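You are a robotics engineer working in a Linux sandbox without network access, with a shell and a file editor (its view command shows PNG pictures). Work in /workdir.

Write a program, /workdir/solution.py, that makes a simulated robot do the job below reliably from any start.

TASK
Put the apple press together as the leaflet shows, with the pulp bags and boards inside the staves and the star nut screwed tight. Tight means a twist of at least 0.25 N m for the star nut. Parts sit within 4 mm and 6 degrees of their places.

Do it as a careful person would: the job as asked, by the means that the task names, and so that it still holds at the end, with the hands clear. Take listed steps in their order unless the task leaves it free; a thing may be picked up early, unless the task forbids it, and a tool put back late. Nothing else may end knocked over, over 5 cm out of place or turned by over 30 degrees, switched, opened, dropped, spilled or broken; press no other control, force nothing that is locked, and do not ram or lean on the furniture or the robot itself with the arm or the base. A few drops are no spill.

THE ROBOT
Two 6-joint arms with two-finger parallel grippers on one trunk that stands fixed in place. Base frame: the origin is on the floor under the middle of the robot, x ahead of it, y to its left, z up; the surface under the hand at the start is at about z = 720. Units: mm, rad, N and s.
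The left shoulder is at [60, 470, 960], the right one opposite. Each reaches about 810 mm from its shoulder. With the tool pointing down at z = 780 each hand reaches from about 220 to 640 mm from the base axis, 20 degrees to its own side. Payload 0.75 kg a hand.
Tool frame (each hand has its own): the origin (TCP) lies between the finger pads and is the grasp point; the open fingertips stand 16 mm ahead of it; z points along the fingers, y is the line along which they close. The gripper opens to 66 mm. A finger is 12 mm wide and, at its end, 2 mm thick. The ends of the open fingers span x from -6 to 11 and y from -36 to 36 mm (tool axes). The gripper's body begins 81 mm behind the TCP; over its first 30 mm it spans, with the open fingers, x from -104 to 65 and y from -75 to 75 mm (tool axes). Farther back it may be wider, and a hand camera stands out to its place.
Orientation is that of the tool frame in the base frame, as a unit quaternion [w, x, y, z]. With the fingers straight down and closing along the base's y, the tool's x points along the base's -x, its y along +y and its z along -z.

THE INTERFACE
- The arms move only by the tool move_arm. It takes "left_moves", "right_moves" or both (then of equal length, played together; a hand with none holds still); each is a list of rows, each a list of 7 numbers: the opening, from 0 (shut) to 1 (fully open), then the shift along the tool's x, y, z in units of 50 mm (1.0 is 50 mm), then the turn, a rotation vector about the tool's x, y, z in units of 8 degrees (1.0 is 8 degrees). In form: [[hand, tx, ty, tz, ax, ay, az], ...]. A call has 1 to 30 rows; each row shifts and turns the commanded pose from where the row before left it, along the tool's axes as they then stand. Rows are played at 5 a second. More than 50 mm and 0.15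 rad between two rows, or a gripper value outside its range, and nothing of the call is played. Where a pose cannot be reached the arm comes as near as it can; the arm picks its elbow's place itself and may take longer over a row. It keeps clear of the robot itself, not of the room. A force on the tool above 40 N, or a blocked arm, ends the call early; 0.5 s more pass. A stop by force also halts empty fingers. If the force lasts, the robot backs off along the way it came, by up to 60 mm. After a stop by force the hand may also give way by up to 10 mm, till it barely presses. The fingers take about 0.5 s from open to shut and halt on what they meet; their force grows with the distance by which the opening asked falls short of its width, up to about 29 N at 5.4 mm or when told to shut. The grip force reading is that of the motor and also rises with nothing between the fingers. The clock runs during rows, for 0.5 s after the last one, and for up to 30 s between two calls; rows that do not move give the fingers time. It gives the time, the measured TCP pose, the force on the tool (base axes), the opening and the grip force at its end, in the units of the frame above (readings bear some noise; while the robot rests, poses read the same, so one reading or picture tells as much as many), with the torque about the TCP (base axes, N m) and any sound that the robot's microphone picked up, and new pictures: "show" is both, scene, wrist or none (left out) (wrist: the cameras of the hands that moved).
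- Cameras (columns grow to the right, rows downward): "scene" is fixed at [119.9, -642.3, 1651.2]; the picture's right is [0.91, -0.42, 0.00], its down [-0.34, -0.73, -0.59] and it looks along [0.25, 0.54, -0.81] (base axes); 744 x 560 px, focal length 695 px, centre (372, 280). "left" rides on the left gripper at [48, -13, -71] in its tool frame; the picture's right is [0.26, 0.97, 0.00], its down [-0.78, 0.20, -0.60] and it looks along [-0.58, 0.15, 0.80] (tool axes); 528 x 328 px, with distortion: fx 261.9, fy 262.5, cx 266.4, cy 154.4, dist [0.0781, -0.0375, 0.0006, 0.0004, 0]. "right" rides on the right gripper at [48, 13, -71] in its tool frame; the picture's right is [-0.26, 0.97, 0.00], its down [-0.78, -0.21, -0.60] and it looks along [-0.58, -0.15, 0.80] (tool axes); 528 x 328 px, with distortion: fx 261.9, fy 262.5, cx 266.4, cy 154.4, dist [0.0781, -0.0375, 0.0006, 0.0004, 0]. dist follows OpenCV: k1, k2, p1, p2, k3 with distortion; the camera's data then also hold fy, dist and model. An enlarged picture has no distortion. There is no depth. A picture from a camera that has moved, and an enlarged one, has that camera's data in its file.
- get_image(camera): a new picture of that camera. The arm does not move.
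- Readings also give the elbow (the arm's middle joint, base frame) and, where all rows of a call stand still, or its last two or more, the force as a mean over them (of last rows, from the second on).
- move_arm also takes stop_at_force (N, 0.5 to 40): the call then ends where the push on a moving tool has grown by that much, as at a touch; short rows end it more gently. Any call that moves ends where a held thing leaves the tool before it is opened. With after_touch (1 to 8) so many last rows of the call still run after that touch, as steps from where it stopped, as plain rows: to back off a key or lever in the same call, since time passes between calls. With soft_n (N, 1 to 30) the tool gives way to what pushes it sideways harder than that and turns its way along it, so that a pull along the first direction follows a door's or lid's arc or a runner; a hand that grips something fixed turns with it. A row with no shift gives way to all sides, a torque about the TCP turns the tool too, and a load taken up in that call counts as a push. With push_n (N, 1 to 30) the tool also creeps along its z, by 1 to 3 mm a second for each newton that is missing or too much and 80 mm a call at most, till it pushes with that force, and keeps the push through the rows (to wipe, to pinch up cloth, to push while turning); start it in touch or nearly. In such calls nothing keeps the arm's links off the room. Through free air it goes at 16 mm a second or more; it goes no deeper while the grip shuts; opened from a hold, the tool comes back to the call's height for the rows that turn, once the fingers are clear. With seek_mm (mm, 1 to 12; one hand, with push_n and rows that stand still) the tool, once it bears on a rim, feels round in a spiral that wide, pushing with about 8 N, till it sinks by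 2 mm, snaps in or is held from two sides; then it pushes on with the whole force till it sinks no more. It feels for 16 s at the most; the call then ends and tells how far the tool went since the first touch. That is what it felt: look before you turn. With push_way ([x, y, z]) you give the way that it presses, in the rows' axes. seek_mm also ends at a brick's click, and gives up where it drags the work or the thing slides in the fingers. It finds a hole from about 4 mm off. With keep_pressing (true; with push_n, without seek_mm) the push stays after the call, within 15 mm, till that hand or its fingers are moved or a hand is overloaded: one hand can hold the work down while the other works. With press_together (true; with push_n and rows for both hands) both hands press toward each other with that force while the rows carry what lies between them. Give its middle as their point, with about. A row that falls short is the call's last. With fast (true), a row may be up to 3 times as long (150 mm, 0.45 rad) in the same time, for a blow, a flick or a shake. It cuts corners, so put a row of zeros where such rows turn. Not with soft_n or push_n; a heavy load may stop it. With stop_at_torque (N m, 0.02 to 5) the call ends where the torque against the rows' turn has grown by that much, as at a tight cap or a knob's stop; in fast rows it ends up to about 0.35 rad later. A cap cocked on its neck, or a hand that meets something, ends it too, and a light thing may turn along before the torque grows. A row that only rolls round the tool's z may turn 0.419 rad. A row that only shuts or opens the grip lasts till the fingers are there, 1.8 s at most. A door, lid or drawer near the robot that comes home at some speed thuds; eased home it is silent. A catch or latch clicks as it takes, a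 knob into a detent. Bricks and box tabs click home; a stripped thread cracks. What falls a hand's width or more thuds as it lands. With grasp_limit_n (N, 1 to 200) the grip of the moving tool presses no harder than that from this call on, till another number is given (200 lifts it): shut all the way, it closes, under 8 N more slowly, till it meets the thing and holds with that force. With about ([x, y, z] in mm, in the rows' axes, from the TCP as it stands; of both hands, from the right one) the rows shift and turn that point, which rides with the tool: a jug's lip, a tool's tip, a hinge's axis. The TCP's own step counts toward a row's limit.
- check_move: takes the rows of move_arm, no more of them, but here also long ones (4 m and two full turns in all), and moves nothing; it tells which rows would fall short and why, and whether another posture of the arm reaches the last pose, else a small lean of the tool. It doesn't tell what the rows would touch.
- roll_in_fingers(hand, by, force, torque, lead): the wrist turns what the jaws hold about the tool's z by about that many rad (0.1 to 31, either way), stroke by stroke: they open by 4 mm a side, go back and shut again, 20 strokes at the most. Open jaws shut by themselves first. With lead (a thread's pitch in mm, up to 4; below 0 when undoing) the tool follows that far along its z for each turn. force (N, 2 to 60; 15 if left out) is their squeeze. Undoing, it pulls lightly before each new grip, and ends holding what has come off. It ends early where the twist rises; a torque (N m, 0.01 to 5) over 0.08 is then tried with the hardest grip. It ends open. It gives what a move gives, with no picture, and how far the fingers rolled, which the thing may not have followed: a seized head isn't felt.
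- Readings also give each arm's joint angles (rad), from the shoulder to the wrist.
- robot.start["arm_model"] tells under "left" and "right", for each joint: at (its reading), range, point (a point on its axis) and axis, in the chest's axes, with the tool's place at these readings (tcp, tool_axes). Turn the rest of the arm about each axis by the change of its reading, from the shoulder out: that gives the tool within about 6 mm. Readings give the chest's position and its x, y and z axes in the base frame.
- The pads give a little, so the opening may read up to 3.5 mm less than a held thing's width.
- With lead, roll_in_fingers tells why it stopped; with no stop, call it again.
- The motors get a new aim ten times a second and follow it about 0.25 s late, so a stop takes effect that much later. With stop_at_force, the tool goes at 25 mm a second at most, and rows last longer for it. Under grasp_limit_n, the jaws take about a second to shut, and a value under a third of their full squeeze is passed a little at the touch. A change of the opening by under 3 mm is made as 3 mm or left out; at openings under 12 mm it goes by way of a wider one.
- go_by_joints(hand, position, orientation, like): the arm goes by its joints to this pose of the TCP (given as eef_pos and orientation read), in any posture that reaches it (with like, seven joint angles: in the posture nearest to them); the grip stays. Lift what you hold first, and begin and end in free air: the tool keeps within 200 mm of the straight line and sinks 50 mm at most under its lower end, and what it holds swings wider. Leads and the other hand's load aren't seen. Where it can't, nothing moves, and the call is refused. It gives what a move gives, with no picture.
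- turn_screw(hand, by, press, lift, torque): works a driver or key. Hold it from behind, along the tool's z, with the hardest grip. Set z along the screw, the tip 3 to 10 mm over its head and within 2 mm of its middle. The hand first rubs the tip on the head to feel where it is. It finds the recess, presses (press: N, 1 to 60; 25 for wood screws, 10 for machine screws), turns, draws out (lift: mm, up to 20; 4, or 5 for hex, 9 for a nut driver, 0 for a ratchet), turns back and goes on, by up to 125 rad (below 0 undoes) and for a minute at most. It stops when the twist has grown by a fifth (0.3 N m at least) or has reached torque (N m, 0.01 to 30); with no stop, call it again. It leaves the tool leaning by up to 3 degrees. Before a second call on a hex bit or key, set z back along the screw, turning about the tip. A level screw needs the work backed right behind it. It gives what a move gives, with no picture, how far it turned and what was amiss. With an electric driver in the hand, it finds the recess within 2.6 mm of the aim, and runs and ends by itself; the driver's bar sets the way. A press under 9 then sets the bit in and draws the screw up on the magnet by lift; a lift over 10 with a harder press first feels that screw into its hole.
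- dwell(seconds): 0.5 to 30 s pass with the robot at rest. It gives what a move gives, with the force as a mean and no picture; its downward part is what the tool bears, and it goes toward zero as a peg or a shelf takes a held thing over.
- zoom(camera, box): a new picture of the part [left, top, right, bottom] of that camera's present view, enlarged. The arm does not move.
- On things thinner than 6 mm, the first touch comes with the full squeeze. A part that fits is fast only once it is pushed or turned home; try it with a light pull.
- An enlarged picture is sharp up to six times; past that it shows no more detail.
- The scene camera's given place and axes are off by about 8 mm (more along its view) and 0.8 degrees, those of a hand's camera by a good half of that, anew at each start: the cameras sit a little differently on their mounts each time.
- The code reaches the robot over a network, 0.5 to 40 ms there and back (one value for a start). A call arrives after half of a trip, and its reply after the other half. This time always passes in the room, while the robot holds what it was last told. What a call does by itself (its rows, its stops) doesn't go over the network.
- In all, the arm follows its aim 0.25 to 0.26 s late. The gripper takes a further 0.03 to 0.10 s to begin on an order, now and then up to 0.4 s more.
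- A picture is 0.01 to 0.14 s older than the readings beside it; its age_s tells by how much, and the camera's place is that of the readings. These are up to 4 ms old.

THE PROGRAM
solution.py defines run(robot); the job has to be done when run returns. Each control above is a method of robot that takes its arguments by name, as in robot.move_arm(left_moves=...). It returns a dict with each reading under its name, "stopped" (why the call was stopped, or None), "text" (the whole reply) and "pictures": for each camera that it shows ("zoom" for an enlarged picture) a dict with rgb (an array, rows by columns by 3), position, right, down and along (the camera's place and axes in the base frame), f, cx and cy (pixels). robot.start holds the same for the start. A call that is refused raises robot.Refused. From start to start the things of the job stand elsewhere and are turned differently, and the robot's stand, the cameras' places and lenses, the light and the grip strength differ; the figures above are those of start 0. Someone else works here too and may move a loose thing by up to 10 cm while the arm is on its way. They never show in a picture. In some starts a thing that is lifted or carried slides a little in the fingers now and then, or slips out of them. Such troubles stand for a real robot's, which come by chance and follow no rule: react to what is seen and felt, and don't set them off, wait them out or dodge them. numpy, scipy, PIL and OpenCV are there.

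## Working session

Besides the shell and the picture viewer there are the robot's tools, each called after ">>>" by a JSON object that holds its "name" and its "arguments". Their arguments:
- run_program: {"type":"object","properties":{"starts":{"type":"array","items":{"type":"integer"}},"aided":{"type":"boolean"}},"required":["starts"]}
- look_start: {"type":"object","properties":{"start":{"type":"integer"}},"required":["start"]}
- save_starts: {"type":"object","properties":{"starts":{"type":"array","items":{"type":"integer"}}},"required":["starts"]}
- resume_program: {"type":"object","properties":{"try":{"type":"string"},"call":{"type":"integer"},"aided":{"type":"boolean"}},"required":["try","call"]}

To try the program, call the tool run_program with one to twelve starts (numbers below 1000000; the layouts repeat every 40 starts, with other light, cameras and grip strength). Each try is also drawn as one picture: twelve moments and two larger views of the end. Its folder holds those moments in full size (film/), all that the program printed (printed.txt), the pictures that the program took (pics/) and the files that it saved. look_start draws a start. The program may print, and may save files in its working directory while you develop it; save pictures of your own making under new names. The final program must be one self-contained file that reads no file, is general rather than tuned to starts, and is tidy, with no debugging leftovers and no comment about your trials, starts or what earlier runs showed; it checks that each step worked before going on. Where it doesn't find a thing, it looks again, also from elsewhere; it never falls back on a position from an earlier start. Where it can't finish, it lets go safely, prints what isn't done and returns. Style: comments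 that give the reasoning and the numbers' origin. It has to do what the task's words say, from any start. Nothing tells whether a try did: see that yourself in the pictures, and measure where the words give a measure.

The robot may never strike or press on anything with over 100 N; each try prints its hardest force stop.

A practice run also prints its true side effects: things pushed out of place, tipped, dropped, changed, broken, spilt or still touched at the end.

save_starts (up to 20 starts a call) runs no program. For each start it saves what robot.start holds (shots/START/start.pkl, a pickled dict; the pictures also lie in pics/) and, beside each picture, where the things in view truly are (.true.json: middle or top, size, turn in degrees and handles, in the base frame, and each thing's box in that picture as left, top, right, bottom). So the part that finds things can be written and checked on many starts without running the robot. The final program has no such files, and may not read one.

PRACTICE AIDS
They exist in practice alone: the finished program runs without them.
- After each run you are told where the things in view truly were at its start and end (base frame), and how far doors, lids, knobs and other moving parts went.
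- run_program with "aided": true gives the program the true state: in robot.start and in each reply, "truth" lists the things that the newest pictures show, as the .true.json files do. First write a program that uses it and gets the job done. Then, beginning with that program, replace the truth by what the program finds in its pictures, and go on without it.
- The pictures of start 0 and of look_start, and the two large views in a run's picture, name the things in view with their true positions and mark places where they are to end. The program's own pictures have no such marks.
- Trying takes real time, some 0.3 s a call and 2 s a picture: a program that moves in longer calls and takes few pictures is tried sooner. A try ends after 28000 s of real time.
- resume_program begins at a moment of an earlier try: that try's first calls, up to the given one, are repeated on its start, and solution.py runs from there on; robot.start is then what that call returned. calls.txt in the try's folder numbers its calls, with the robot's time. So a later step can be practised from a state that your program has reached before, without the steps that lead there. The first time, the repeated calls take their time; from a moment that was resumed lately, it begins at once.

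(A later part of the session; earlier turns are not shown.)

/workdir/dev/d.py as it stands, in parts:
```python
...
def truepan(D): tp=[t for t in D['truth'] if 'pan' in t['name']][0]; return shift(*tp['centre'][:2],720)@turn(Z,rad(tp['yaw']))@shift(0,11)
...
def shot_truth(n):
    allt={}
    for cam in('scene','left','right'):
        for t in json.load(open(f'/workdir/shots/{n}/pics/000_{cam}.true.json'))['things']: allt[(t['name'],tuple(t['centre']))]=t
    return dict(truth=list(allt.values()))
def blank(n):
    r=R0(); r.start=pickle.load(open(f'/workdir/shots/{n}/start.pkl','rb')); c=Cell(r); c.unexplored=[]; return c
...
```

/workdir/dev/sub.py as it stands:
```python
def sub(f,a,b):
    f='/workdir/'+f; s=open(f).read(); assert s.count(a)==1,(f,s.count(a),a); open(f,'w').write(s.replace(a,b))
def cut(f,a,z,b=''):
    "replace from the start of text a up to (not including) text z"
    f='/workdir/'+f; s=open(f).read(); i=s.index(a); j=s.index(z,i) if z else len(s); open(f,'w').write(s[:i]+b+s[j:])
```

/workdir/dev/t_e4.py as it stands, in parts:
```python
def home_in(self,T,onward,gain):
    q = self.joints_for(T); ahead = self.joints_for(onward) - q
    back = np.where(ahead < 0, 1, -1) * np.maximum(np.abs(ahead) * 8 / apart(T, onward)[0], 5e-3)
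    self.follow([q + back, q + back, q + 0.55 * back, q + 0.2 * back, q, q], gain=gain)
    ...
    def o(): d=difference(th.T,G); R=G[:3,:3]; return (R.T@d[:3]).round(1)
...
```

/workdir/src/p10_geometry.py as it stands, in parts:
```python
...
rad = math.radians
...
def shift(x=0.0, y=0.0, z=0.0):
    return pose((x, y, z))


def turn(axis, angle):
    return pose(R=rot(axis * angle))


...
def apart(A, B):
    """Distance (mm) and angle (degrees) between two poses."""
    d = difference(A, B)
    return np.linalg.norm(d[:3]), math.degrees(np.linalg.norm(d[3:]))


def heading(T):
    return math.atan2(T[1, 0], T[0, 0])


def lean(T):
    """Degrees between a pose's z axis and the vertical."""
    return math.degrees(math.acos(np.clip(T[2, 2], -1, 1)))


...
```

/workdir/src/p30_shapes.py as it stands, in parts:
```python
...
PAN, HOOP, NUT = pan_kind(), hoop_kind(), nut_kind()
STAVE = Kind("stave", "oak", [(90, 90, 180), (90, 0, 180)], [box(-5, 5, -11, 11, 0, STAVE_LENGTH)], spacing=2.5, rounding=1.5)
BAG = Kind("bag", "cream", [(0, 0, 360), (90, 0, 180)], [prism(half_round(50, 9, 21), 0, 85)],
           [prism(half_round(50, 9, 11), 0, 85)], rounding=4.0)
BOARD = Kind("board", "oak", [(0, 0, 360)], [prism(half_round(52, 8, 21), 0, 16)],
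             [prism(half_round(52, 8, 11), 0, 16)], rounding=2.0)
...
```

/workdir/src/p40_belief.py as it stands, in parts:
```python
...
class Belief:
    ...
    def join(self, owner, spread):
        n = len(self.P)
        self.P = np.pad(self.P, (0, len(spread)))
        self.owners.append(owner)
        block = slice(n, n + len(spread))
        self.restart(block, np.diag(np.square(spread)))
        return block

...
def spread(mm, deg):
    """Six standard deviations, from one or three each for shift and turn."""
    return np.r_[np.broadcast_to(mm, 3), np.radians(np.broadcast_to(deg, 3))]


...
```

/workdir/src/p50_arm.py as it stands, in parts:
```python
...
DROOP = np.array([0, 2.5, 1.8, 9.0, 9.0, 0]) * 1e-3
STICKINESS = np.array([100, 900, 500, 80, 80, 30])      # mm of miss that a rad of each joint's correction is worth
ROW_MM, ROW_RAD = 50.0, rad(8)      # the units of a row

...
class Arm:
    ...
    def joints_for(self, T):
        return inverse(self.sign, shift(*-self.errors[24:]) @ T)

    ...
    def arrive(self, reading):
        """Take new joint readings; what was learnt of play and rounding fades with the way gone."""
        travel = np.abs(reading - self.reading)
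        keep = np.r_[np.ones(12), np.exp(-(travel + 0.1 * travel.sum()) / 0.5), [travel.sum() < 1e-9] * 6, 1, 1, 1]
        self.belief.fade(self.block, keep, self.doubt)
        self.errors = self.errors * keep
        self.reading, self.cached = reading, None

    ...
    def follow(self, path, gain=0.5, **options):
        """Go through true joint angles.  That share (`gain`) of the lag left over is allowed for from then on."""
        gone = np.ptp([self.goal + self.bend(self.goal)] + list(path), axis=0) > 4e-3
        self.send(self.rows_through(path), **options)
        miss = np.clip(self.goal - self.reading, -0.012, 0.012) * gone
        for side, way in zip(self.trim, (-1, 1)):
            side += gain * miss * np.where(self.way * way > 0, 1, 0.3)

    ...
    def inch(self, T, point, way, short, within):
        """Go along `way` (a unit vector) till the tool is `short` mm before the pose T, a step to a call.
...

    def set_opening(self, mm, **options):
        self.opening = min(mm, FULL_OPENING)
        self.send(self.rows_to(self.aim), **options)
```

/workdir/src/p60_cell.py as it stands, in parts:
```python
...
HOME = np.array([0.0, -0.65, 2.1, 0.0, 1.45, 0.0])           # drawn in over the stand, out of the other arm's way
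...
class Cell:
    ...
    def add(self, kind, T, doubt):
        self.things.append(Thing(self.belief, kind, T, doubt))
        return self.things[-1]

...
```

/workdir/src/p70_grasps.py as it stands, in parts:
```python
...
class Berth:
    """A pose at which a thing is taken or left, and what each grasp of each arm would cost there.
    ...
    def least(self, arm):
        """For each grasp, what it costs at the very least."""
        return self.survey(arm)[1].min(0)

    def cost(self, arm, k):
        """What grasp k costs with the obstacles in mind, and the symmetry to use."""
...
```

```bash
cd /workdir && cat dev/harness.py dev/e_lib.py dev/t_e4.py dev/d.py dev/m.py dev/mock.py dev/build.py dev/sub.py dev/dv.py dev/t_sv2.py; ls; ls runs | tail -5
```

```text
# ---- dev harness: call counter, log, overlays, checkpoints
import pickle,time,traceback,os,io,sys
np.set_printoptions(precision=2,suppress=True,linewidth=220)
class Counted:
    def __init__(s,r): s.r=r; s.n=0; s.start=r.start; s.Refused=r.Refused; s.truth=r.start.get('truth'); s.last=r.start
    def __getattr__(s,k):
        f=getattr(s.r,k)
        def g(**kw):
            s.n+=1; r=f(**kw); s.last=r
            if r.get('truth'): s.truth=r['truth']
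            if r.get('stopped'): log('STOP',k,r['stopped'])
            return r
        return g
ROB=None; T0=time.time()
def log(*a):
    with open('log.txt','a') as f: print('%4d %5.0f'%(ROB.n if ROB else 0,(ROB.last.get('t') or 0) if ROB else 0),*['%.2f'%x if isinstance(x,float) else x for x in a],file=f)
def _statics():
    d={k:v for k,v in globals().items() if isinstance(v,(type,Kind,Mesh))}
    for k,v in list(d.items()):
        if isinstance(v,Kind): d[k+'.mesh']=v.mesh
    for k in('UNEXPLORED','FINGERS','PALM','LIMBS'):
        for i,v in enumerate(globals()[k]): d[f'{k}{i}']=v
    d['robot']=ROB; return d
def checkpoint(obj,tag):
    ids={id(v):k for k,v in _statics().items()}
    class P(pickle.Pickler):
        def persistent_id(s,o): return ids.get(id(o))
    for a in obj.arms: a.reply={k:v for k,v in a.reply.items() if k!='pictures'}
    with open(f'ck_{ROB.n}.pkl','wb') as f: P(f).dump(obj)
    log('CHECKPOINT',tag)
def vec(arm,k): return np.array(arm.reply[arm.name+"_"+k])
def restore(path):
    d=_statics()
    class U(pickle.Unpickler):
        def persistent_load(s,k): return d[k]
    ROB.n=int(path.rsplit('_',1)[1][:-4]); return U(open(path,'rb')).load()
def overlay(p,items):
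    im=p.rgb.copy()
    for o,col in items:
        for u in o.uv: cv2.circle(im,tuple(int(round(x*16)) for x in u),12,col,-1,cv2.LINE_AA,4)
    return im
_fit=Cell.fit; FITS=[0]
def _logfit(self,thing,pictures):
    f=_fit(self,thing,pictures); FITS[0]+=1; os.makedirs('dbg',exist_ok=True); d=difference(f.T,thing.T)
    log('  fit',FITS[0],thing.kind.name,''.join(p.camera.name[0] for p in pictures),'like %.2f score %.2f col %.2f n %.0f surp %.1f'%(f.likeness,f.score,f.colour,f.amount,f.surprise),'moved',d[:3],np.degrees(d[3:]))
    for p,o in zip(pictures,f.outlines(f.delta)):
        cv2.imwrite('dbg/%04d_%03d_%s_%s.jpg'%(ROB.n,FITS[0],thing.kind.name.split()[0],p.camera.name[0]),overlay(p,[(o,(0,255,0))])[...,::-1])
    return f
Cell.fit=_logfit
def begin(robot):
    global ROB; ROB=Counted(robot); return ROB
def describe(c):
    for t in c.things:
        if t.kind is not STAVE: log(t.kind.name,centre(t),'z',t.T[2,3],'lean',lean(t.T),'yaw',math.degrees(heading(t.T)))
    for a in c.arms: log(a.name,'off',np.degrees(a.errors[:6]),'base',a.errors[24:],'cast',a.camera.cast)
def logged(cls,name,fmt):
    f=getattr(cls,name)
    def g(self,*a,**k):
        r=f(self,*a,**k); log(name,*fmt(self,r,*a,**k)); return r
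    setattr(cls,name,g)
logged(Survey,'candidates',lambda s,r,kind,*a:(kind.name,' | '.join('%.2f (%.0f,%.0f) l%.0f'%(v,*apply(T,kind.mesh.middle)[:2],lean(T)) for v,T in r[:5])))
logged(Survey,'confirm',lambda s,r,things:([t.kind.name for t in things],'false:',[t.kind.name for t in r]))
_cover=Survey.cover
def _savecover(self,*a):
    r=_cover(self,*a); os.makedirs('dbg',exist_ok=True); log('cover',len(r))
    for i,p in enumerate(r): cv2.imwrite('dbg/%04d_cover%02d.jpg'%(ROB.n,i),p.rgb[...,::-1])
    return r
Survey.cover=_savecover
def vec(arm,k): return np.array(arm.reply[arm.name+'_'+k])
_home=Arm.home_in
def _loghome(s,T,onward):
    d0=difference(s.tool,T); _home(s,T,onward); d=difference(s.tool,T); log('  home_in',s.name,'before',d0[:3],'after',d[:3],np.degrees(d[3:]),'counts',(s.reading-s.goal)/COUNT)
Arm.home_in=_loghome
_so=Arm.set_opening
def _logso(s,mm,**k): _so(s,mm,**k); log('  opening',mm,'->',s.width,'grip',vec(s,'finger_force'),'force',vec(s,'wrist_force'))
Arm.set_opening=_logso
def rel(c,th,goal):
    d=difference(th.T,goal); R=goal[:3,:3]; return 'off',R.T@d[:3],np.degrees(R.T@d[3:])
def truth_of(name,near):
    r=ROB.get_image(camera='scene'); T=[t for t in r.get('truth',[]) if name in t['name']]
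    pn=[t for t in r.get('truth',[]) if 'pan' in t['name']]
    if not T or not pn: return None
    P=shift(*pn[0]['centre'][:2],720)@turn(Z,rad(pn[0]['yaw']))@shift(0,11); t=min(T,key=lambda t:np.linalg.norm(apply(inv(P),t['centre'])-near))
    return apply(inv(P),t['centre']),t['yaw']-pn[0]['yaw'],t['tilt']
def hover(c,th,tr,within=.7):
    arm=tr.arm; low,high=tr.target.way; goal=tr.goal
    c.watch(arm,np.r_[samples(th,low@goal),samples(th,high@goal)],[arm.joints_for(w@goal@tr.grasp) for w in (low,high,np.eye(4))],[th])
    c.take(th,tr); log('taken width',arm.width,'expected',tr.width)
    c.go(arm,arm.joints_for(high@goal@inv(th.local))); l0=th.local
    ok=c.look(th); d=difference(th.local,l0); log('high',ok,*rel(c,th,high@goal),'in hand vs plan',difference(th.local,inv(tr.grasp))[:3],np.degrees(difference(th.local,inv(tr.grasp))[3:]))
    arm.glide(high@goal@inv(th.local),low@goal@inv(th.local)); log('low',*rel(c,th,low@goal))
    for k in range(2):
        c.bring(arm,lambda:low@goal@inv(th.local),shift(z=-10),th.local[:3,3],within); c.look(th); log('low',*rel(c,th,low@goal))
def simple(c,things,goal,way,room,rise=45):
    best=None
    for th in things:
        src=Berth(c,th,th.T,[(0,0,rise)],6); tg=Berth(c,th,goal,way,room)
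        for a in c.arms:
            t=Transfer(a,src,tg)
            if best is None or t.cost<best.cost: best=t
    log('plan',best.source.thing.kind.name,best.arm.name,best.cost,'tilt',180-lean(best.grasp),best.grasp[:3,3]); return best.source.thing,best
def lower(c,th,tr,depth,speed=.15):
    arm=tr.arm; arm.glide(shift(z=-depth)@tr.goal@inv(th.local),speed=speed,gain=0); log('lowered',depth,*rel(c,th,tr.goal),'force',vec(arm,'wrist_force'),'w',arm.width)
def finish(c,th,tr):
    c.release(tr.arm,min(66,tr.width+2*tr.target.room)); ok=c.look(th); log('placed',ok,*rel(c,th,tr.goal),'truth',truth_of(th.kind.name,apply(inv(c.pan.T),centre(th)))); th.seated=True
def home_in(self,T,onward,gain):
    q = self.joints_for(T); ahead = self.joints_for(onward) - q
    back = np.where(ahead < 0, 1, -1) * np.maximum(np.abs(ahead) * 8 / apart(T, onward)[0], 5e-3)
    self.follow([q + back, q + back, q + 0.55 * back, q + 0.2 * back, q, q], gain=gain)
def inch(self,T,point,way,short,within):
    across=np.eye(3)-np.outer(way,way)
    for n in range(12):
        at=apply(self.tool,point); miss=apply(T,point)-at; left,aside=miss@way-short,across@miss
        if left<1.5 and np.linalg.norm(aside)<within: break
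        J=adjoint(shift(*-at))@joint_twists(self.sign,self.q); change=np.linalg.solve(J,np.r_[max(left*.55,0)*way,0,0,0])
        pair=[0,4] if abs(math.cos(self.q[3]))>.6 else [0,3]; K=across@J[:3,pair]; fix=np.linalg.lstsq(K,aside,rcond=None)[0]
        fix*=np.abs(fix)*np.linalg.norm(K,axis=0)>.5*within; change[pair]+=.7*fix
        turning=(change*self.way<0)&(np.abs(change)>5e-4); turning[[1,2]]=False
        self.way=np.where(np.abs(change)>5e-4,np.sign(change),self.way)
        self.send(self.rows_to(self.aim+change+turning*self.way*FRICTION*1.1)); self.goal=self.reading
    return n
def run(robot):
    r=begin(robot); c=restore('/workdir/runs/019_start0/ck_234.pkl'); arm=c.arms[0]; other=c.arms[1]; th=arm.load; tr=c.tr; G=tr.goal; rng=np.random.default_rng(0)
    def at(x,y,z,**k): arm.glide(G@shift(x,y,z)@inv(th.local),**k)
    def o(): d=difference(th.T,G); R=G[:3,:3]; return (R.T@d[:3]).round(1)
    def rel(*ps):
        T=forward(arm.sign,arm.aim); arm.send([r_ for p in ps for r_ in arm.rows_to(inverse(arm.sign,pose(G[:3,:3]@np.array(p,float))@T))]); arm.goal=arm.reading
    try:
        arm.anchor(); arm.trim*=0
        for k in range(36):
            mode='ABC'[k%3]
            at(0,0,60,speed=.3,gain=0); at(*rng.uniform(-6,6,2),120,gain=0); l0=th.local; th.loosen(spread((1,.2,1),(.2,2,.2)),inv(th.local)@shift(*PAD)); c.look(th); slip=np.degrees(difference(th.local,l0)[4])
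            W=G@inv(th.local)
            if mode=='A':
                at(0,0,23,speed=.4,gain=.4); f=o()
                for n in range(6):
                    if np.linalg.norm(o()[:2])<.9: break
                    home_in(arm,shift(z=23)@W,W,.5)
            elif mode=='B': at(0,0,32,speed=.4,gain=.4); f=o(); n=inch(arm,W,th.local[:3,3],-Z,22,.9)
            else: at(0,0,23,speed=.4,gain=.4); f=o(); n=0
            a=o(); rel(*[(0,0,-z) for z in np.linspace(0,a[2]-7,7)[1:]]); b=[o()]
            for R in (2.5,3.5):
                if b[-1][2]>13: rel(*[(R*math.cos(t),R*math.sin(t),0) for t in np.arange(9)*math.pi/4],(0,0,0)); b.append(o())
            log(mode,'slip %.1f'%slip,f,n,a,'->',*[x[2] for x in b],'IN' if b[-1][2]<13 else 'caught')
    except Exception: log(traceback.format_exc()); print('FAILED')
import glob,pickle,time,sys
for f in sorted(glob.glob('/workdir/src/p*.py')): exec(compile(open(f).read(),f,'exec'))
from PIL import Image
np.set_printoptions(precision=2,suppress=True,linewidth=200)
def show(ims,cols=2,out='/tmp/v.png'):
    h=max(i.shape[0] for i in ims); w=max(i.shape[1] for i in ims); M=np.zeros((h*((len(ims)+cols-1)//cols),w*cols,3),np.uint8)
    for k,i in enumerate(ims): M[k//cols*h:k//cols*h+i.shape[0],k%cols*w:k%cols*w+i.shape[1]]=i
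    Image.fromarray(M).save(out)
def draw(p,items,scale=1,col=(0,255,0),im=None,occl=True):
    if im is None: im=cv2.resize(p.rgb,None,fx=scale,fy=scale,interpolation=cv2.INTER_AREA if scale<1 else cv2.INTER_CUBIC)
    for k,(m,T) in enumerate(items):
        for u in Outline(p,m,T,(items[:k]+items[k+1:]+p.robot_solids) if occl else []).uv:
            cv2.circle(im,tuple(int(round(x*16)) for x in (u+.5)*scale-.5),10,col,-1,cv2.LINE_AA,4)
    return im
def label(im,t): cv2.putText(im,str(t),(4,16),0,.5,(0,0,0),3); cv2.putText(im,str(t),(4,16),0,.5,(255,255,255),1); return im
class R0: pass
def load(n,run='013'):
    D=pickle.load(open(f'/workdir/runs/{run}_start{n}/rec.pkl','rb')); r=R0(); r.start=D['start']; return Cell(r),D
def goto(c,d):
    for a,q,w in zip(c.arms,d['q'],d['w']): a.arrive(q); a.width=w
    return Picture(dict(scene=c.scene,left=c.arms[0].camera,right=c.arms[1].camera)[d['cam']],d['data'],c.robot_solids())
def truepan(D): tp=[t for t in D['truth'] if 'pan' in t['name']][0]; return shift(*tp['centre'][:2],720)@turn(Z,rad(tp['yaw']))@shift(0,11)
STARTS=[0,1,2,4,6,7,13,15,17]
def truerack(D):
    S=[t for t in D['truth'] if 'stave' in t['name']]; c=np.array([t['centre'][:2] for t in S]); return shift(*(c.min(0)+c.max(0))/2,729)@turn(Z,rad(S[0]['yaw']+90))
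def calibrated(n):
    c,D=load(n); P=truepan(D); K=truerack(D)
    pan=c.add(PAN,P,spread((.4,.4,.3),(.03,.03,.4))); rack=c.add(RACK,K,spread((1,1,.3),(.03,.03,.5)))
    for it in range(2):
        pics=[]
        for d in D['rec']:
            p=goto(c,d); p.tag=d['tag']
            for th in (pan,rack)[:it+1]:
                f=c.fit(th,[p])
                if f.score>0.4 and f.amount>40: f.accept()
            pics.append(p.freeze())
        if it==0:
            for o in c.arms+[a.camera for a in c.arms]+[c.scene]: c.belief.restart(o.block,np.diag(o.doubt**2))
            pan.put(P,spread((.4,.4,.3),(.03,.03,.4)))
    for p in pics: p.maps={}
    return c,D,pics
import json
def shot_truth(n):
    allt={}
    for cam in('scene','left','right'):
        for t in json.load(open(f'/workdir/shots/{n}/pics/000_{cam}.true.json'))['things']: allt[(t['name'],tuple(t['centre']))]=t
    return dict(truth=list(allt.values()))
def blank(n):
    r=R0(); r.start=pickle.load(open(f'/workdir/shots/{n}/start.pkl','rb')); c=Cell(r); c.unexplored=[]; return c
def closeups():
    A=pickle.load(open('/workdir/runs/009_start0/cal.pkl','rb')); r=R0(); r.start=A['start']; c=Cell(r); P=shift(453,-40,720)@turn(Z,rad(-90)); out={}
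    def go(d):
        for a in c.arms: a.arrive(read_joints(d['read'],a.name)); a.width=d['read'][a.name+'_width']
        return Picture(c.arms[d['side']=='right'].camera,d['pic'],c.robot_solids())
    pan=c.add(PAN,P,spread((.4,.4,.3),(.03,.03,.4)))
    for it in range(2):
        for d in A['D']:
            if d['what']=='pan':
                f=c.fit(pan,[go(d)])
                if f.score>.4: f.accept()
        if it==0:
            for o in c.arms+[a.camera for a in c.arms]: c.belief.restart(o.block,np.diag(o.doubt**2))
    for d in A['D']: out.setdefault(d['what'],[]).append(go(d).freeze())
    return c,out
def loadck(path):
    exec(open('/workdir/dev/harness.py').read().split('def overlay')[0],globals())
    global ROB
    ROB=R0(); return restore(path)
# usage: python dev/m.py START  -> runs solution.py on the mock in /tmp/mock
import sys,os,shutil; n=int(sys.argv[1]); wd=f'/tmp/mock{n}'; shutil.rmtree(wd,ignore_errors=True); os.makedirs(wd); os.chdir(wd)
exec(compile(open('/workdir/solution.py').read(),'/workdir/solution.py','exec')); exec(open('/workdir/dev/mock.py').read())
COL.update(beech=(190,150,108),cream=(215,195,160))
K={k.name:k for k in list(globals().values()) if isinstance(k,Kind)}; lay=[]
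for k,T in pickle.load(open(f'/workdir/dev/lay/{n}.pkl','rb')): lay.append((K[k],T))
P=[T for k,T in lay if k is PAN][0]; R=[T for k,T in lay if k is TRAY][0]
lay+=[(Kind('pan','red',[],[box(-4,4,-112,-92,22,32)]),P),(Kind('mat','beech',[],[box(-60,250,-135,135,-9,0)]),R)]
run(Mock(n,lay))
# offline stand-in for the robot: kinematics with lag and offsets, flat-shaded pictures, things stick to shut fingers
import pickle,json,time
COL=dict(red=(165,25,35),oak=(175,120,55),cream=(215,205,160),walnut=(105,65,38),grey=(130,132,138),black=(42,42,48),white=(240,240,240),yellow=(170,160,40),wood=(195,150,95))
class Refused(Exception): pass
class Mock:
    Refused=Refused
    def __init__(s,n,layout=None,seed=0,err=1.0):
        s.start=pickle.load(open(f'/workdir/shots/{n}/start.pkl','rb')); s.rng=np.random.default_rng(seed); s.t=0; s.calls=0; s.A={}; s.hits=[]
        s.tr=json.load(open(f'/workdir/shots/{n}/pics/000_scene.true.json'))['things']; s.start['truth']=s.tr
        for k in('left','right'):
            q=read_joints(s.start,k); sg=1 if k=='right' else -1
            s.A[k]=dict(sg=sg,q=q,cmd=forward(sg,q),w=66.,off=s.rng.normal(size=6)*OFFSET_DOUBT*.7*err,held=None,
                mount=moved(inv(forward(sg,q))@camera_pose(s.start['pictures'][k]),s.rng.normal(size=6)*spread(3,.4)*err))
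        s.scene=moved(camera_pose(s.start['pictures']['scene']),s.rng.normal(size=6)*spread(6,.6)*err)
        s.things=[[k,T.copy()] for k,T in (layout or [])]
    def tool(s,k): a=s.A[k]; return forward(a['sg'],a['q']+a['off'])
    def reply(s,**kw):
        s.calls+=1; r=dict(stopped=None,text='',t=s.t,pictures={},truth=s.tr)
        for k,a in s.A.items():
            r[k+'_joint angles']=np.insert(np.round(a['q']/COUNT)*COUNT,2,0).round(3).tolist(); r[k+'_width']=a['w']; r[k+'_wrist_force']=[0,0,0]; r[k+'_wrist_torque']=[0,0,0]; r[k+'_finger_force']=0
        r.update(kw); return r
    def servo(s,k):
        a=s.A[k]; qc=inverse(a['sg'],a['cmd'])
        if apart(forward(a['sg'],qc),a['cmd'])[0]>1: print('MOCK unreachable',k)
        g=weight_torques(a['sg'],qc); f=(FRICTION+LOAD_FRICTION*abs(g))*1.1; mid=qc+DROOP*g*1.1; a['q']=np.clip(a['q'],mid-f,mid+f)
        if a['held']: a['held'][0][1]=s.tool(k)@a['held'][1]
    def go_by_joints(s,hand,position,orientation,like=None):
        w,x,y,z=orientation; s.A[hand]['cmd']=pose(position,Rotation.from_quat([x,y,z,w]).as_matrix()); s.servo(hand); s.t+=1.5; return s.reply()
    def jaws(s,k,w):
        a=s.A[k]; T=s.tool(k)
        if a['held'] and w>a['w']+0.5: a['held']=None
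        if w<a['w'] and not a['held']:
            for th in s.things:
                if th[0].name in('pan','rack','leaflet','mat','cloth'): continue
                ys=np.arange(-a['w']/2,a['w']/2,0.25); P=apply(inv(th[1])@T,np.c_[0*ys+3,ys,0*ys+11]); ins=np.zeros(len(ys),bool)
                for so in th[0].solids: ins|=((P@so.normals.T-(so.normals*so.quads[:,0]).sum(1))<0).all(1)
                if ins.any() and np.ptp(ys[ins])>w:
                    for b in s.A.values():
                        if b['held'] and b['held'][0] is th: b['held']=None
                    th[1]=T@shift(y=-(ys[ins].min()+ys[ins].max())/2)@inv(T)@th[1]; a['held']=(th,inv(T)@th[1]); a['w']=np.ptp(ys[ins])-1; break
        if not a['held']: a['w']=w
    def move_arm(s,left_moves=None,right_moves=None,**kw):
        for k,rows in(('left',left_moves),('right',right_moves)):
            if rows is None: continue
            assert 1<=len(rows)<=30; json.dumps(rows); a=s.A[k]
            for r in rows:
                r=np.array(r); assert 0<=r[0]<=1 and np.linalg.norm(r[1:4])<=1.0001 and np.linalg.norm(r[4:])*rad(8)<=0.15,r
                a['cmd']=a['cmd']@pose(r[1:4]*50,rot(r[4:]*rad(8))); s.servo(k); s.jaws(k,r[0]*66); s.t+=.2
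        s.t+=.5; return s.reply()
    def dwell(s,seconds): s.t+=seconds; return s.reply()
    def get_image(s,camera): return s.reply()
    def zoom(s,camera,box):
        json.dumps(box); p=s.start['pictures'][camera]; H,W=p['rgb'].shape[:2]; z=W/(box[2]-box[0]); f=p['f']*z; c=np.array([(p['cx']-box[0])*z,(p['cy']-box[1])*z])
        V=inv(s.scene if camera=='scene' else s.tool(camera)@s.A[camera]['mount']); S=2
        B=[(k.mesh,T,COL[k.colour]) for k,T in s.things]+[(so,T,(25,25,28)) for a in s.A.values() for so,T in arm_solids(link_frames(a['sg'],a['q']+a['off']),a['w']) if so is not CAMERA_HOUSING]
        zb=np.zeros((H*S,W*S),np.float32); im=np.zeros((H*S,W*S,3),np.uint8)+np.uint8([140,170,195]); L=unit([.3,.5,.8])
        for m,T,col in B:
            C=V@T; Q=apply(C,m.quads); N=m.normals@C[:3,:3].T; d=(N*Q[:,0]).sum(1); sh=.62+.38*(m.normals@T[:3,:3].T@L); U=(Q[...,:2]/np.maximum(Q[...,2:],1)*f+c)*S-.5
            lo=np.maximum(U.min(1),0).astype(int); hi=np.minimum(U.max(1)+1,[W*S,H*S]).astype(int)
            for i in np.flatnonzero((d<0)&(Q[...,2].min(1)>3)&(hi>lo).all(1)):
                (x0,y0),(x1,y1)=lo[i],hi[i]; k=np.zeros((y1-y0,x1-x0),np.uint8); cv2.fillConvexPoly(k,np.round((U[i]-lo[i])*16).astype(np.int32),1,8,4)
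                iz=(N[i,0]*(((np.arange(x0,x1)+.5)/S-c[0])/f)[None]+N[i,1]*(((np.arange(y0,y1)+.5)/S-c[1])/f)[:,None]+N[i,2])/d[i]
                k=(k>0)&(iz>zb[y0:y1,x0:x1]); zb[y0:y1,x0:x1][k]=iz[k]; im[y0:y1,x0:x1][k]=np.array(col)*sh[i]
        im=(cv2.resize(im,(W,H),interpolation=cv2.INTER_AREA)+s.rng.normal(size=(H,W,3))*1.5).clip(0,255).astype(np.uint8)
        return s.reply(pictures=dict(zoom=dict(rgb=im,f=f,cx=c[0],cy=c[1])))
import sys,glob
src=''.join(open(f).read() for f in sorted(glob.glob('/workdir/src/p*.py')))
for t in sys.argv[1:]: src+='\n\n'+open(t).read()
open('/workdir/solution.py','w').write(src); compile(src,'solution.py','exec'); print(src.count('\n'),'lines')
def sub(f,a,b):
    f='/workdir/'+f; s=open(f).read(); assert s.count(a)==1,(f,s.count(a),a); open(f,'w').write(s.replace(a,b))
def cut(f,a,z,b=''):
    "replace from the start of text a up to (not including) text z"
    f='/workdir/'+f; s=open(f).read(); i=s.index(a); j=s.index(z,i) if z else len(s); open(f,'w').write(s[:i]+b+s[j:])
# python dev/dv.py RUN glob [cols] [scale] -> /tmp/v.png montage of dbg pictures
import sys,glob,cv2,numpy as np,os
fs=[]
for g in sys.argv[2].split(','): fs+=sorted(glob.glob(f'/workdir/runs/{sys.argv[1]}/dbg/{g}*'))
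cols=int(sys.argv[3]) if len(sys.argv)>3 else 3; sc=float(sys.argv[4]) if len(sys.argv)>4 else 1
w,h=int(528*sc),int(328*sc); M=np.zeros((h*((len(fs)+cols-1)//cols),w*cols,3),np.uint8)
for k,f in enumerate(fs):
    im=cv2.imread(f); s=min(w/im.shape[1],h/im.shape[0]); im=cv2.resize(im,None,fx=s,fy=s,interpolation=cv2.INTER_AREA if s<1 else cv2.INTER_CUBIC)[:h,:w]
    for c,t in(((0,0,0),3),((255,255,255),1)): cv2.putText(im,os.path.basename(f)[:-4],(4,16),0,.5,c,t)
    M[k//cols*h:k//cols*h+im.shape[0],k%cols*w:k%cols*w+im.shape[1]]=im
cv2.imwrite('/tmp/v.png',M); print(len(fs))
def run(robot):
    r=begin(robot); c=Survey(r)
    try:
        for a in c.arms: a.anchor()
        c.survey(); checkpoint(c,'surveyed')
    except Exception: log(traceback.format_exc()); print('FAILED')
    describe(c); print('calls',r.n,'real',round(time.time()-T0),'cpu',round(time.process_time()))
dev
pics
runs
shots
solution.py
src
start0
019_start0
020_start0
021_start0
022_start0
023_start0
```

```bash
cd /workdir; cat runs/016_start0/log.txt | tail -50
```

```text
 189   288   home_in right before [ 2.36 -1.55  0.89] after [-0.51  1.08 -0.86] [ 0.07 -0.08  0.23] counts [ 0.98  0.38  2.06  2.33 -3.5  -3.4 ]
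 190   289   opening 0 -> 41.30 grip 28.8 force [-4.4 -0.5  1.9]
 192   292 taken width 41.30 expected 42.35
 195     0   fit 8 board lr like 0.67 score 0.80 col 0.77 n 182 surp 2.9 moved [ 0.64 -0.22 -0.92] [-0.33 -1.18 -3.1 ]
 195     0 high True off [-1.39  2.85 -2.76] [-0.55  0.77 -2.68] in hand vs plan [ 1.08 -0.67 -0.62] [2.33 0.49 2.39]
 196   300 low off [-0.12  0.41  0.96] [ 0.3  -0.05  0.08]
 198     0   fit 9 board lr like 0.54 score 0.76 col 0.83 n 170 surp 2.6 moved [-0.01  0.26 -0.25] [-0.01  0.18 -0.09]
 198     0 low off [0.57 0.98 0.71] [ 0.54 -0.03 -0.  ]
 199   302   home_in right before [-0.78  0.56  0.97] after [-1.39  0.53  0.68] [0.28 0.08 0.28] counts [ 0.34 -1.79  2.62  4.88 -0.39 -5.55]
 200   303   home_in right before [-1.39  0.53  0.68] after [ 0.63 -0.17 -0.95] [-0.07 -0.1  -0.47] counts [ 0.33  0.21  1.63 -2.13 -4.39  5.45]
 201   305   home_in right before [ 0.63 -0.17 -0.95] after [-0.55  0.83  1.31] [-0.11 -0.34  0.23] counts [ 2.33 -1.79 -0.37 -4.14 -0.39  1.44]
 202   307   home_in right before [-0.55  0.83  1.31] after [ 1.04 -1.35 -0.74] [-0.01  0.32 -0.36] counts [-2.68  1.21 -0.37  1.85  1.61  1.44]
 204     0   fit 10 board lr like 0.58 score 0.77 col 0.85 n 168 surp 1.4 moved [ 0.03  0.15 -0.11] [ 0.    0.07 -0.02]
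 204     0 low off [-1.17 -1.13 -0.86] [ 0.37 -0.01 -0.4 ]
 205   308 lowered 2 off [ 1.48 -0.42  1.5 ] [-0.11 -0.26  0.09] force [ 0.1 -1.1  5.4] w 41.30
 206   310   opening 47.35 -> 47.30 grip 0.0 force [3.5 2.4 1.5]
 209     0   fit 11 board lr like 0.61 score 0.79 col 0.81 n 186 surp 1.1 moved [-0.39  0.24 -0.57] [-0.55 -0.05  0.33]
 210     0 placed True off [ 1.72 -0.03  0.93] [-0.16  0.29  0.42] truth (array([  0.,  30., 123.]), 0.0, 0)
 210     0 CHECKPOINT board
 210     0 plan stave left 1.12 tilt 32.00 [ -0.    -2.76 122.07]
 213     0   fit 12 stave l like 0.73 score 0.86 col 1.00 n 47 surp 1.2 moved [ 1.54  0.71 -0.68] [-0.01  0.07  0.07]
 215   324   home_in left before [-1.44  0.11  0.25] after [ 0.52  0.69 -0.34] [-0.03 -0.12  0.15] counts [-1.42 -0.03  0.85 -0.79 -1.67  1.52]
 216   325   opening 0 -> 8.80 grip 29.6 force [ 0.6 -2.4  6.1]
 218   328 taken width 8.80 expected 10
 221     0   fit 13 pan s like 0.65 score 0.76 col 0.81 n 943 surp 1.3 moved [-0.03 -0.02 -0.  ] [ 0. -0. -0.]
 224     0   fit 14 pan r like 0.67 score 0.77 col 0.90 n 485 surp 2.5 moved [-0.07  0.02 -0.01] [ 0.01  0.   -0.02]
 225     0   fit 15 stave slr like 0.78 score 0.82 col 0.99 n 346 surp 1.9 moved [ 2.17 -4.46 -0.71] [-2.07 -1.39  0.58]
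 225     0 high True off [-1.15  5.9   2.2 ] [2.83 0.3  0.78] in hand vs plan [-2.29  0.14  1.58] [-0.51 -2.3  -0.33]
 226   343 low off [0.27 0.89 1.92] [ 0.22 -0.08 -0.22]
 227   344   home_in left before [ 0.14 -0.42  1.92] after [ 0.3  -0.    0.11] [-0.15 -0.25  0.18] counts [ 0.35 -2.06  4.59 -1.53 -6.15  1.92]
 228   346   home_in left before [ 0.3  -0.    0.11] after [0.51 0.16 0.25] [ 0.02  0.02 -0.05] counts [-0.65  0.94 -2.4   0.46  1.85 -1.09]
 229   348   home_in left before [0.51 0.16 0.25] after [ 0.27  0.41 -0.35] [ 0.1   0.04 -0.12] counts [-0.66  0.94 -1.4   0.46  1.85 -2.09]
 230   350   home_in left before [ 0.27  0.41 -0.35] after [-0.12 -0.28 -1.35] [-0.09 -0.11 -0.03] counts [ 0.34 -0.06  3.6   0.46 -5.15 -1.09]
 233     0   fit 16 stave slr like 0.64 score 0.79 col 0.97 n 230 surp 0.8 moved [-0.07 -0.13  0.01] [-0.06  0.04  0.07]
 233     0 low off [ 0.3   0.72 -1.2 ] [ 0.2  -0.    0.03]
 234   352   home_in left before [-0.1  -0.41 -1.2 ] after [0.28 0.11 0.44] [0.23 0.03 0.04] counts [ 0.26  1.7  -4.99 -2.93  5.12  2.35]
 235   353   home_in left before [0.28 0.11 0.44] after [-0.38 -0.26  0.39] [-0.11 -0.03 -0.03] counts [ 0.25 -1.3   2.01  1.06 -1.88 -0.65]
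 236   355   home_in left before [-0.38 -0.26  0.39] after [-0.99  0.88 -4.1 ] [ 0.41  0.33 -0.03] counts [ 0.25  2.7   2.02 -0.95  1.13  0.35]
 237   357   home_in left before [-0.99  0.88 -4.1 ] after [ 1.35 -0.7   3.15] [-0.28 -0.25 -0.06] counts [-0.75 -0.3  -4.98  1.05  1.13 -1.65]
 240     0   fit 17 stave slr like 0.64 score 0.80 col 0.97 n 244 surp 1.0 moved [ 0.   -0.01  0.02] [-0.02  0.01  0.01]
 240     0 low off [-1.25  2.22  3.47] [ 0.42  0.07 -0.04]
 240     0 CHECKPOINT hover
 241   358 lowered -12 off [-0.14  2.77 17.5 ] [ 0.72 -0.18  0.3 ] force [ 1.2 -0.4  7. ] w 8.80
 244     0   fit 18 stave slr like 0.58 score 0.76 col 0.96 n 216 surp 3.0 moved [-0.19  0.16  0.04] [0.03 0.07 0.05]
 244     0 off [ 0.27  2.16 17.38] [ 0.59 -0.29  0.33]
 245   360 lowered 2 off [ 0.29  1.51 -0.48] [ 0.33 -0.17  0.34] force [ 0.8 -1.1  2.5] w 8.80
 246   361   opening 16 -> 15.90 grip 0.1 force [-2.2  3.1  3.1]
 250     0   fit 19 stave slr like 0.61 score 0.79 col 0.98 n 197 surp 1.7 moved [-0.79  0.79  0.42] [-0.17 -0.2   0.34]
 251     0 placed True off [ 0.58  0.44 -0.06] [ 0.58 -0.08  0.68] truth (array([-31.,  52.,  90.]), 210.0, 0)
 251     0 CHECKPOINT stave
```

View /workdir/start0/pics/000_scene.png

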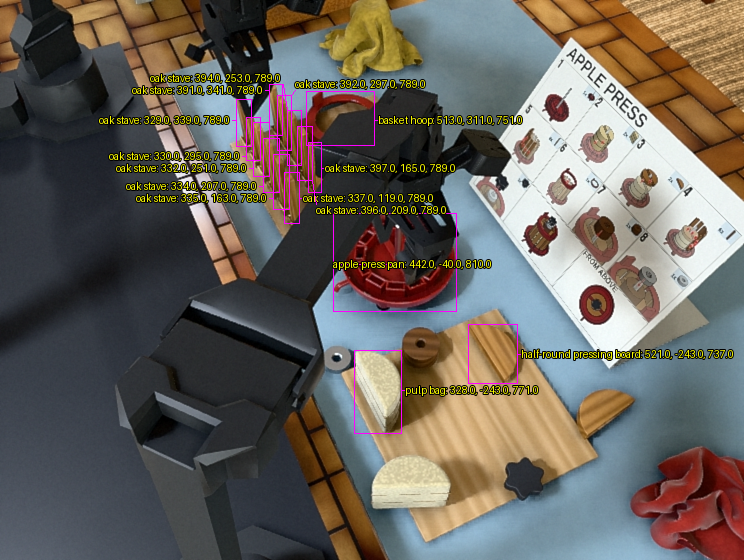

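```bash
cd /workdir && cat > /tmp/e.py <<'EOF'
exec(open('/workdir/dev/sub.py').read())
cut('src/p50_arm.py','    def inch(self','    def set_opening','''    def home_in(self, T, onward):
        """Come to pose T once more, every joint from the side that leads on to the pose `onward`.

        A joint that turns back stands still for a while and then slips, so all first draw back together.
        """
        q = self.joints_for(T)
        ahead = self.joints_for(onward) - q
        back = np.where(ahead < 0, 1, -1) * np.maximum(np.abs(ahead) * 8 / apart(T, onward)[0], 5e-3)
        self.follow([q + share * back for share in (1, 1, 0.55, 0.2, 0, 0)])

''')
cut('src/p50_arm.py','STICKINESS =','ROW_MM, ROW_RAD')
EOF
python /tmp/e.py; cat > dev/feas.py <<'EOF'
exec(open('/workdir/dev/d.py').read())
def setup(n):
    c=blank(n); D=shot_truth(n); P=truepan(D); c.pan=c.add(PAN,P,spread(1,1))
    for a in c.arms: a.arrive(HOME.copy())
    L=[t for t in D['truth'] if 'leaf' in t['name']]
    return c,D,P
if __name__=='__main__':
  for n in range(20):
    c,D,P=setup(n)
    for s in (0,math.pi):
        c.add(BAG,P@turn(Z,s)@shift(z=30),spread(1,1)); c.add(BOARD,P@turn(Z,s)@shift(z=115),spread(1,1))
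    seats=[P@turn(Z,rad(30*k))@shift(61,0,30) for k in range(12)]
    st=[c.add(STAVE,T,spread(1,1)) for T in seats]; out=[]
    for k,T in enumerate(seats):
        r=T[:3,0]; b=Berth(c,st[k],T,[(0,0,23),r*2+Z*65,r*25+Z*65],3); row=[]
        for a in c.arms:
            best=(9.9,0,0); le=b.least(a)
            for g in np.argsort(le):
                if le[g]>=best[0]: break
                v=b.cost(a,g)[0]+b.grasps.costs[g]
                if v<best[0]: best=(v,180-lean(b.grasps.poses[g]),b.grasps.widths[g])
            row.append('%3.1f/%2.0f%s'%(best[0],best[1],'t' if best[2]>15 else ' ') if best[0]<9.9 else '   -   ')
        out.append(row)
    print(n,P[:2,3].round(),round(math.degrees(heading(P))))
    for i in (0,1): print('   ','LR'[i],' '.join(o[i] for o in out))
EOF
time python dev/feas.py
```

```text
0 [453. -40.] -90
    L    -       -       -       -    0.9/32  0.4/24  0.2/16  0.7/24  0.3/16  0.3/16  0.4/24     -   
    R 0.0/ 8  0.1/ 8  0.2/16  1.1/32     -       -       -    0.3/16  0.1/ 8  0.0/ 0  0.0/ 0  0.0/ 0 
1 [537.   8.] -86
    L    -       -       -       -       -    0.5/24  0.4/24  2.3/64t 1.1/32  0.4/24  0.6/24     -   
    R 0.5/24  0.9/32     -       -       -       -       -       -    0.8/24  0.6/24  2.4/64t 2.0/64t
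2 [441.  72.] -85
    L 0.8/24     -       -    0.4/24  0.1/ 8  0.0/ 0  0.0/ 8  0.0/ 0  0.0/ 0  0.0/ 0  0.0/ 0  0.2/ 8 
    R 0.4/24  0.4/24  1.2/32     -       -       -       -       -    0.5/24  0.4/24  0.8/24  2.7/64t
3 [474.  27.] -94
    L    -       -       -       -    0.4/24  0.2/16  0.0/ 8  0.0/ 0  0.0/ 0  0.1/ 0  0.2/16  0.4/24 
    R 0.2/16  0.4/24  0.9/32     -       -       -       -       -    0.4/24  0.3/16  0.4/16  1.4/32 
4 [ 443. -138.] -80
    L    -       -       -       -       -       -    2.0/64t 2.8/48t 2.0/56t    -       -       -   
    R 0.0/ 8  0.0/ 0  0.0/ 0  0.3/16     -    0.3/16  0.0/ 8  0.0/ 0  0.0/ 0  0.0/ 0  0.0/ 0  0.0/ 0 
5 [327. -97.] -88
    L    -       -       -    1.0/32  0.3/16  0.2/ 8  0.1/ 8  0.1/ 0  0.1/ 8  0.2/16  0.4/24     -   
    R 0.0/ 8  0.0/ 0  0.0/ 0  0.0/ 0  0.0/ 0  0.0/ 0  0.0/ 8  0.0/ 0  0.0/ 0  0.0/ 0  0.0/ 0  0.0/ 0 
6 [525.  55.] 108
    L 0.0/ 8  0.1/ 0  0.1/ 8  0.2/16  0.4/24     -       -       -       -       -    0.4/24  0.2/16 
    R    -       -    1.1/32  2.0/64t    -    2.0/64t 1.1/32     -       -       -       -       -   
7 [486.  74.] -85
    L    -       -       -    1.1/32  0.2/16  0.1/ 8  0.0/ 8  0.0/ 0  0.0/ 0  0.0/ 0  0.1/ 8  0.3/16 
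    R 1.0/32  1.0/32     -       -       -       -       -       -    1.0/32  1.0/32  2.1/64t 2.2/64t
8 [430. -40.] -1
    L    -    0.5/24  0.2/16  0.2/ 8  0.2/ 0  0.2/ 8  0.1/16  0.4/24  1.1/32     -       -       -   
    R 0.5/24     -       -    1.2/32  0.2/16  0.1/ 8  0.0/ 8  0.0/ 0  0.0/ 0  0.0/ 0  0.0/ 0  0.2/ 8 
9 [458. 115.] -83
    L 0.3/16     -       -    0.2/16  0.1/ 0  0.0/ 0  0.0/ 8  0.0/ 0  0.0/ 0  0.0/ 0  0.0/ 0  0.1/ 8 
    R 2.0/64t    -       -       -       -       -       -       -       -    2.2/56t 2.0/64t 2.5/64t
10 [434. -39.] -97
    L    -       -       -       -    0.9/32  0.3/16  0.1/16  0.2/ 8  0.2/ 8  0.2/16  0.3/16  0.9/32 
    R 0.0/ 8  0.0/ 0  0.1/ 8  0.4/24     -       -       -    0.3/16  0.1/ 8  0.0/ 0  0.0/ 0  0.0/ 0 
11 [ 392. -191.] -91
    L    -       -       -       -       -       -    2.0/64t    -    2.0/64t    -       -       -   
    R 0.0/ 8  0.0/ 0  0.0/ 0  0.0/ 0  0.0/ 0  0.0/ 0  0.0/ 8  0.0/ 0  0.0/ 0  0.0/ 0  0.0/ 0  0.0/ 0 
12 [ 490. -162.] -88
    L    -       -       -       -       -       -    2.1/64t    -    2.0/64t    -       -       -   
    R 0.0/ 8  0.0/ 0  0.1/ 8  0.5/24     -    1.0/32  0.1/ 8  0.0/ 0  0.0/ 0  0.0/ 0  0.0/ 0  0.0/ 0 
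13 [ 358. -143.] -97
    L    -       -       -       -       -    0.9/32  1.0/32     -    1.3/32  0.8/24  1.1/32     -   
    R 0.0/ 8  0.0/ 0  0.0/ 0  0.0/ 0  0.0/ 0  0.0/ 0  0.0/ 8  0.0/ 0  0.0/ 0  0.0/ 0  0.0/ 0  0.0/ 0 
14 [451.   4.] 81
    L 0.0/ 8  0.0/ 0  0.0/ 0  0.1/ 0  0.2/16  0.4/24     -       -       -       -    0.5/24  0.2/16 
    R    -    1.1/32  0.3/16  0.2/ 8  0.1/ 0  0.0/ 0  0.0/ 8  0.2/ 8  0.3/16  1.2/32     -       -   
15 [387. -33.] -95
    L    -       -       -       -    0.3/16  0.1/ 8  0.0/ 8  0.0/ 0  0.0/ 0  0.1/ 0  0.2/16  0.4/24 
    R 0.0/ 8  0.0/ 0  0.1/ 0  0.2/16     -       -    1.1/32  0.2/16  0.0/ 0  0.0/ 0  0.0/ 0  0.0/ 0 
16 [433. -33.] -100
    L    -       -       -       -    0.9/32  0.3/16  0.1/ 8  0.1/ 8  0.1/ 8  0.2/ 8  0.2/16  0.6/24 
    R 0.0/ 8  0.0/ 0  0.1/ 8  0.4/24     -       -       -    0.4/24  0.1/ 8  0.0/ 0  0.0/ 0  0.0/ 0 
17 [387.  79.] -94
    L 0.1/ 8  1.2/32  0.8/24  0.1/ 8  0.0/ 0  0.0/ 0  0.0/ 8  0.0/ 0  0.0/ 0  0.0/ 0  0.0/ 0  0.0/ 0 
    R 0.1/16  0.3/16  0.4/24     -       -       -       -       -    0.5/24  0.3/16  0.2/16  0.6/16 
18 [546. -35.] -85
    L    -       -       -       -       -    1.1/32  2.0/64t 2.8/64t 2.0/64t 1.1/32     -       -   
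    R 0.3/16  0.4/24     -       -       -       -       -    0.9/32  0.4/24  0.4/16     -    0.4/24 
19 [474. -92.] -89
    L    -       -       -       -       -    1.0/32  2.0/64t    -    2.0/64t 1.0/32     -       -   
    R 0.0/ 8  0.1/ 0  0.2/16  1.0/32     -       -    0.5/24  0.2/ 8  0.0/ 0  0.0/ 0  0.0/ 0  0.0/ 0 
real	0m7.404s
user	0m7.455s
sys	0m0.099s
```

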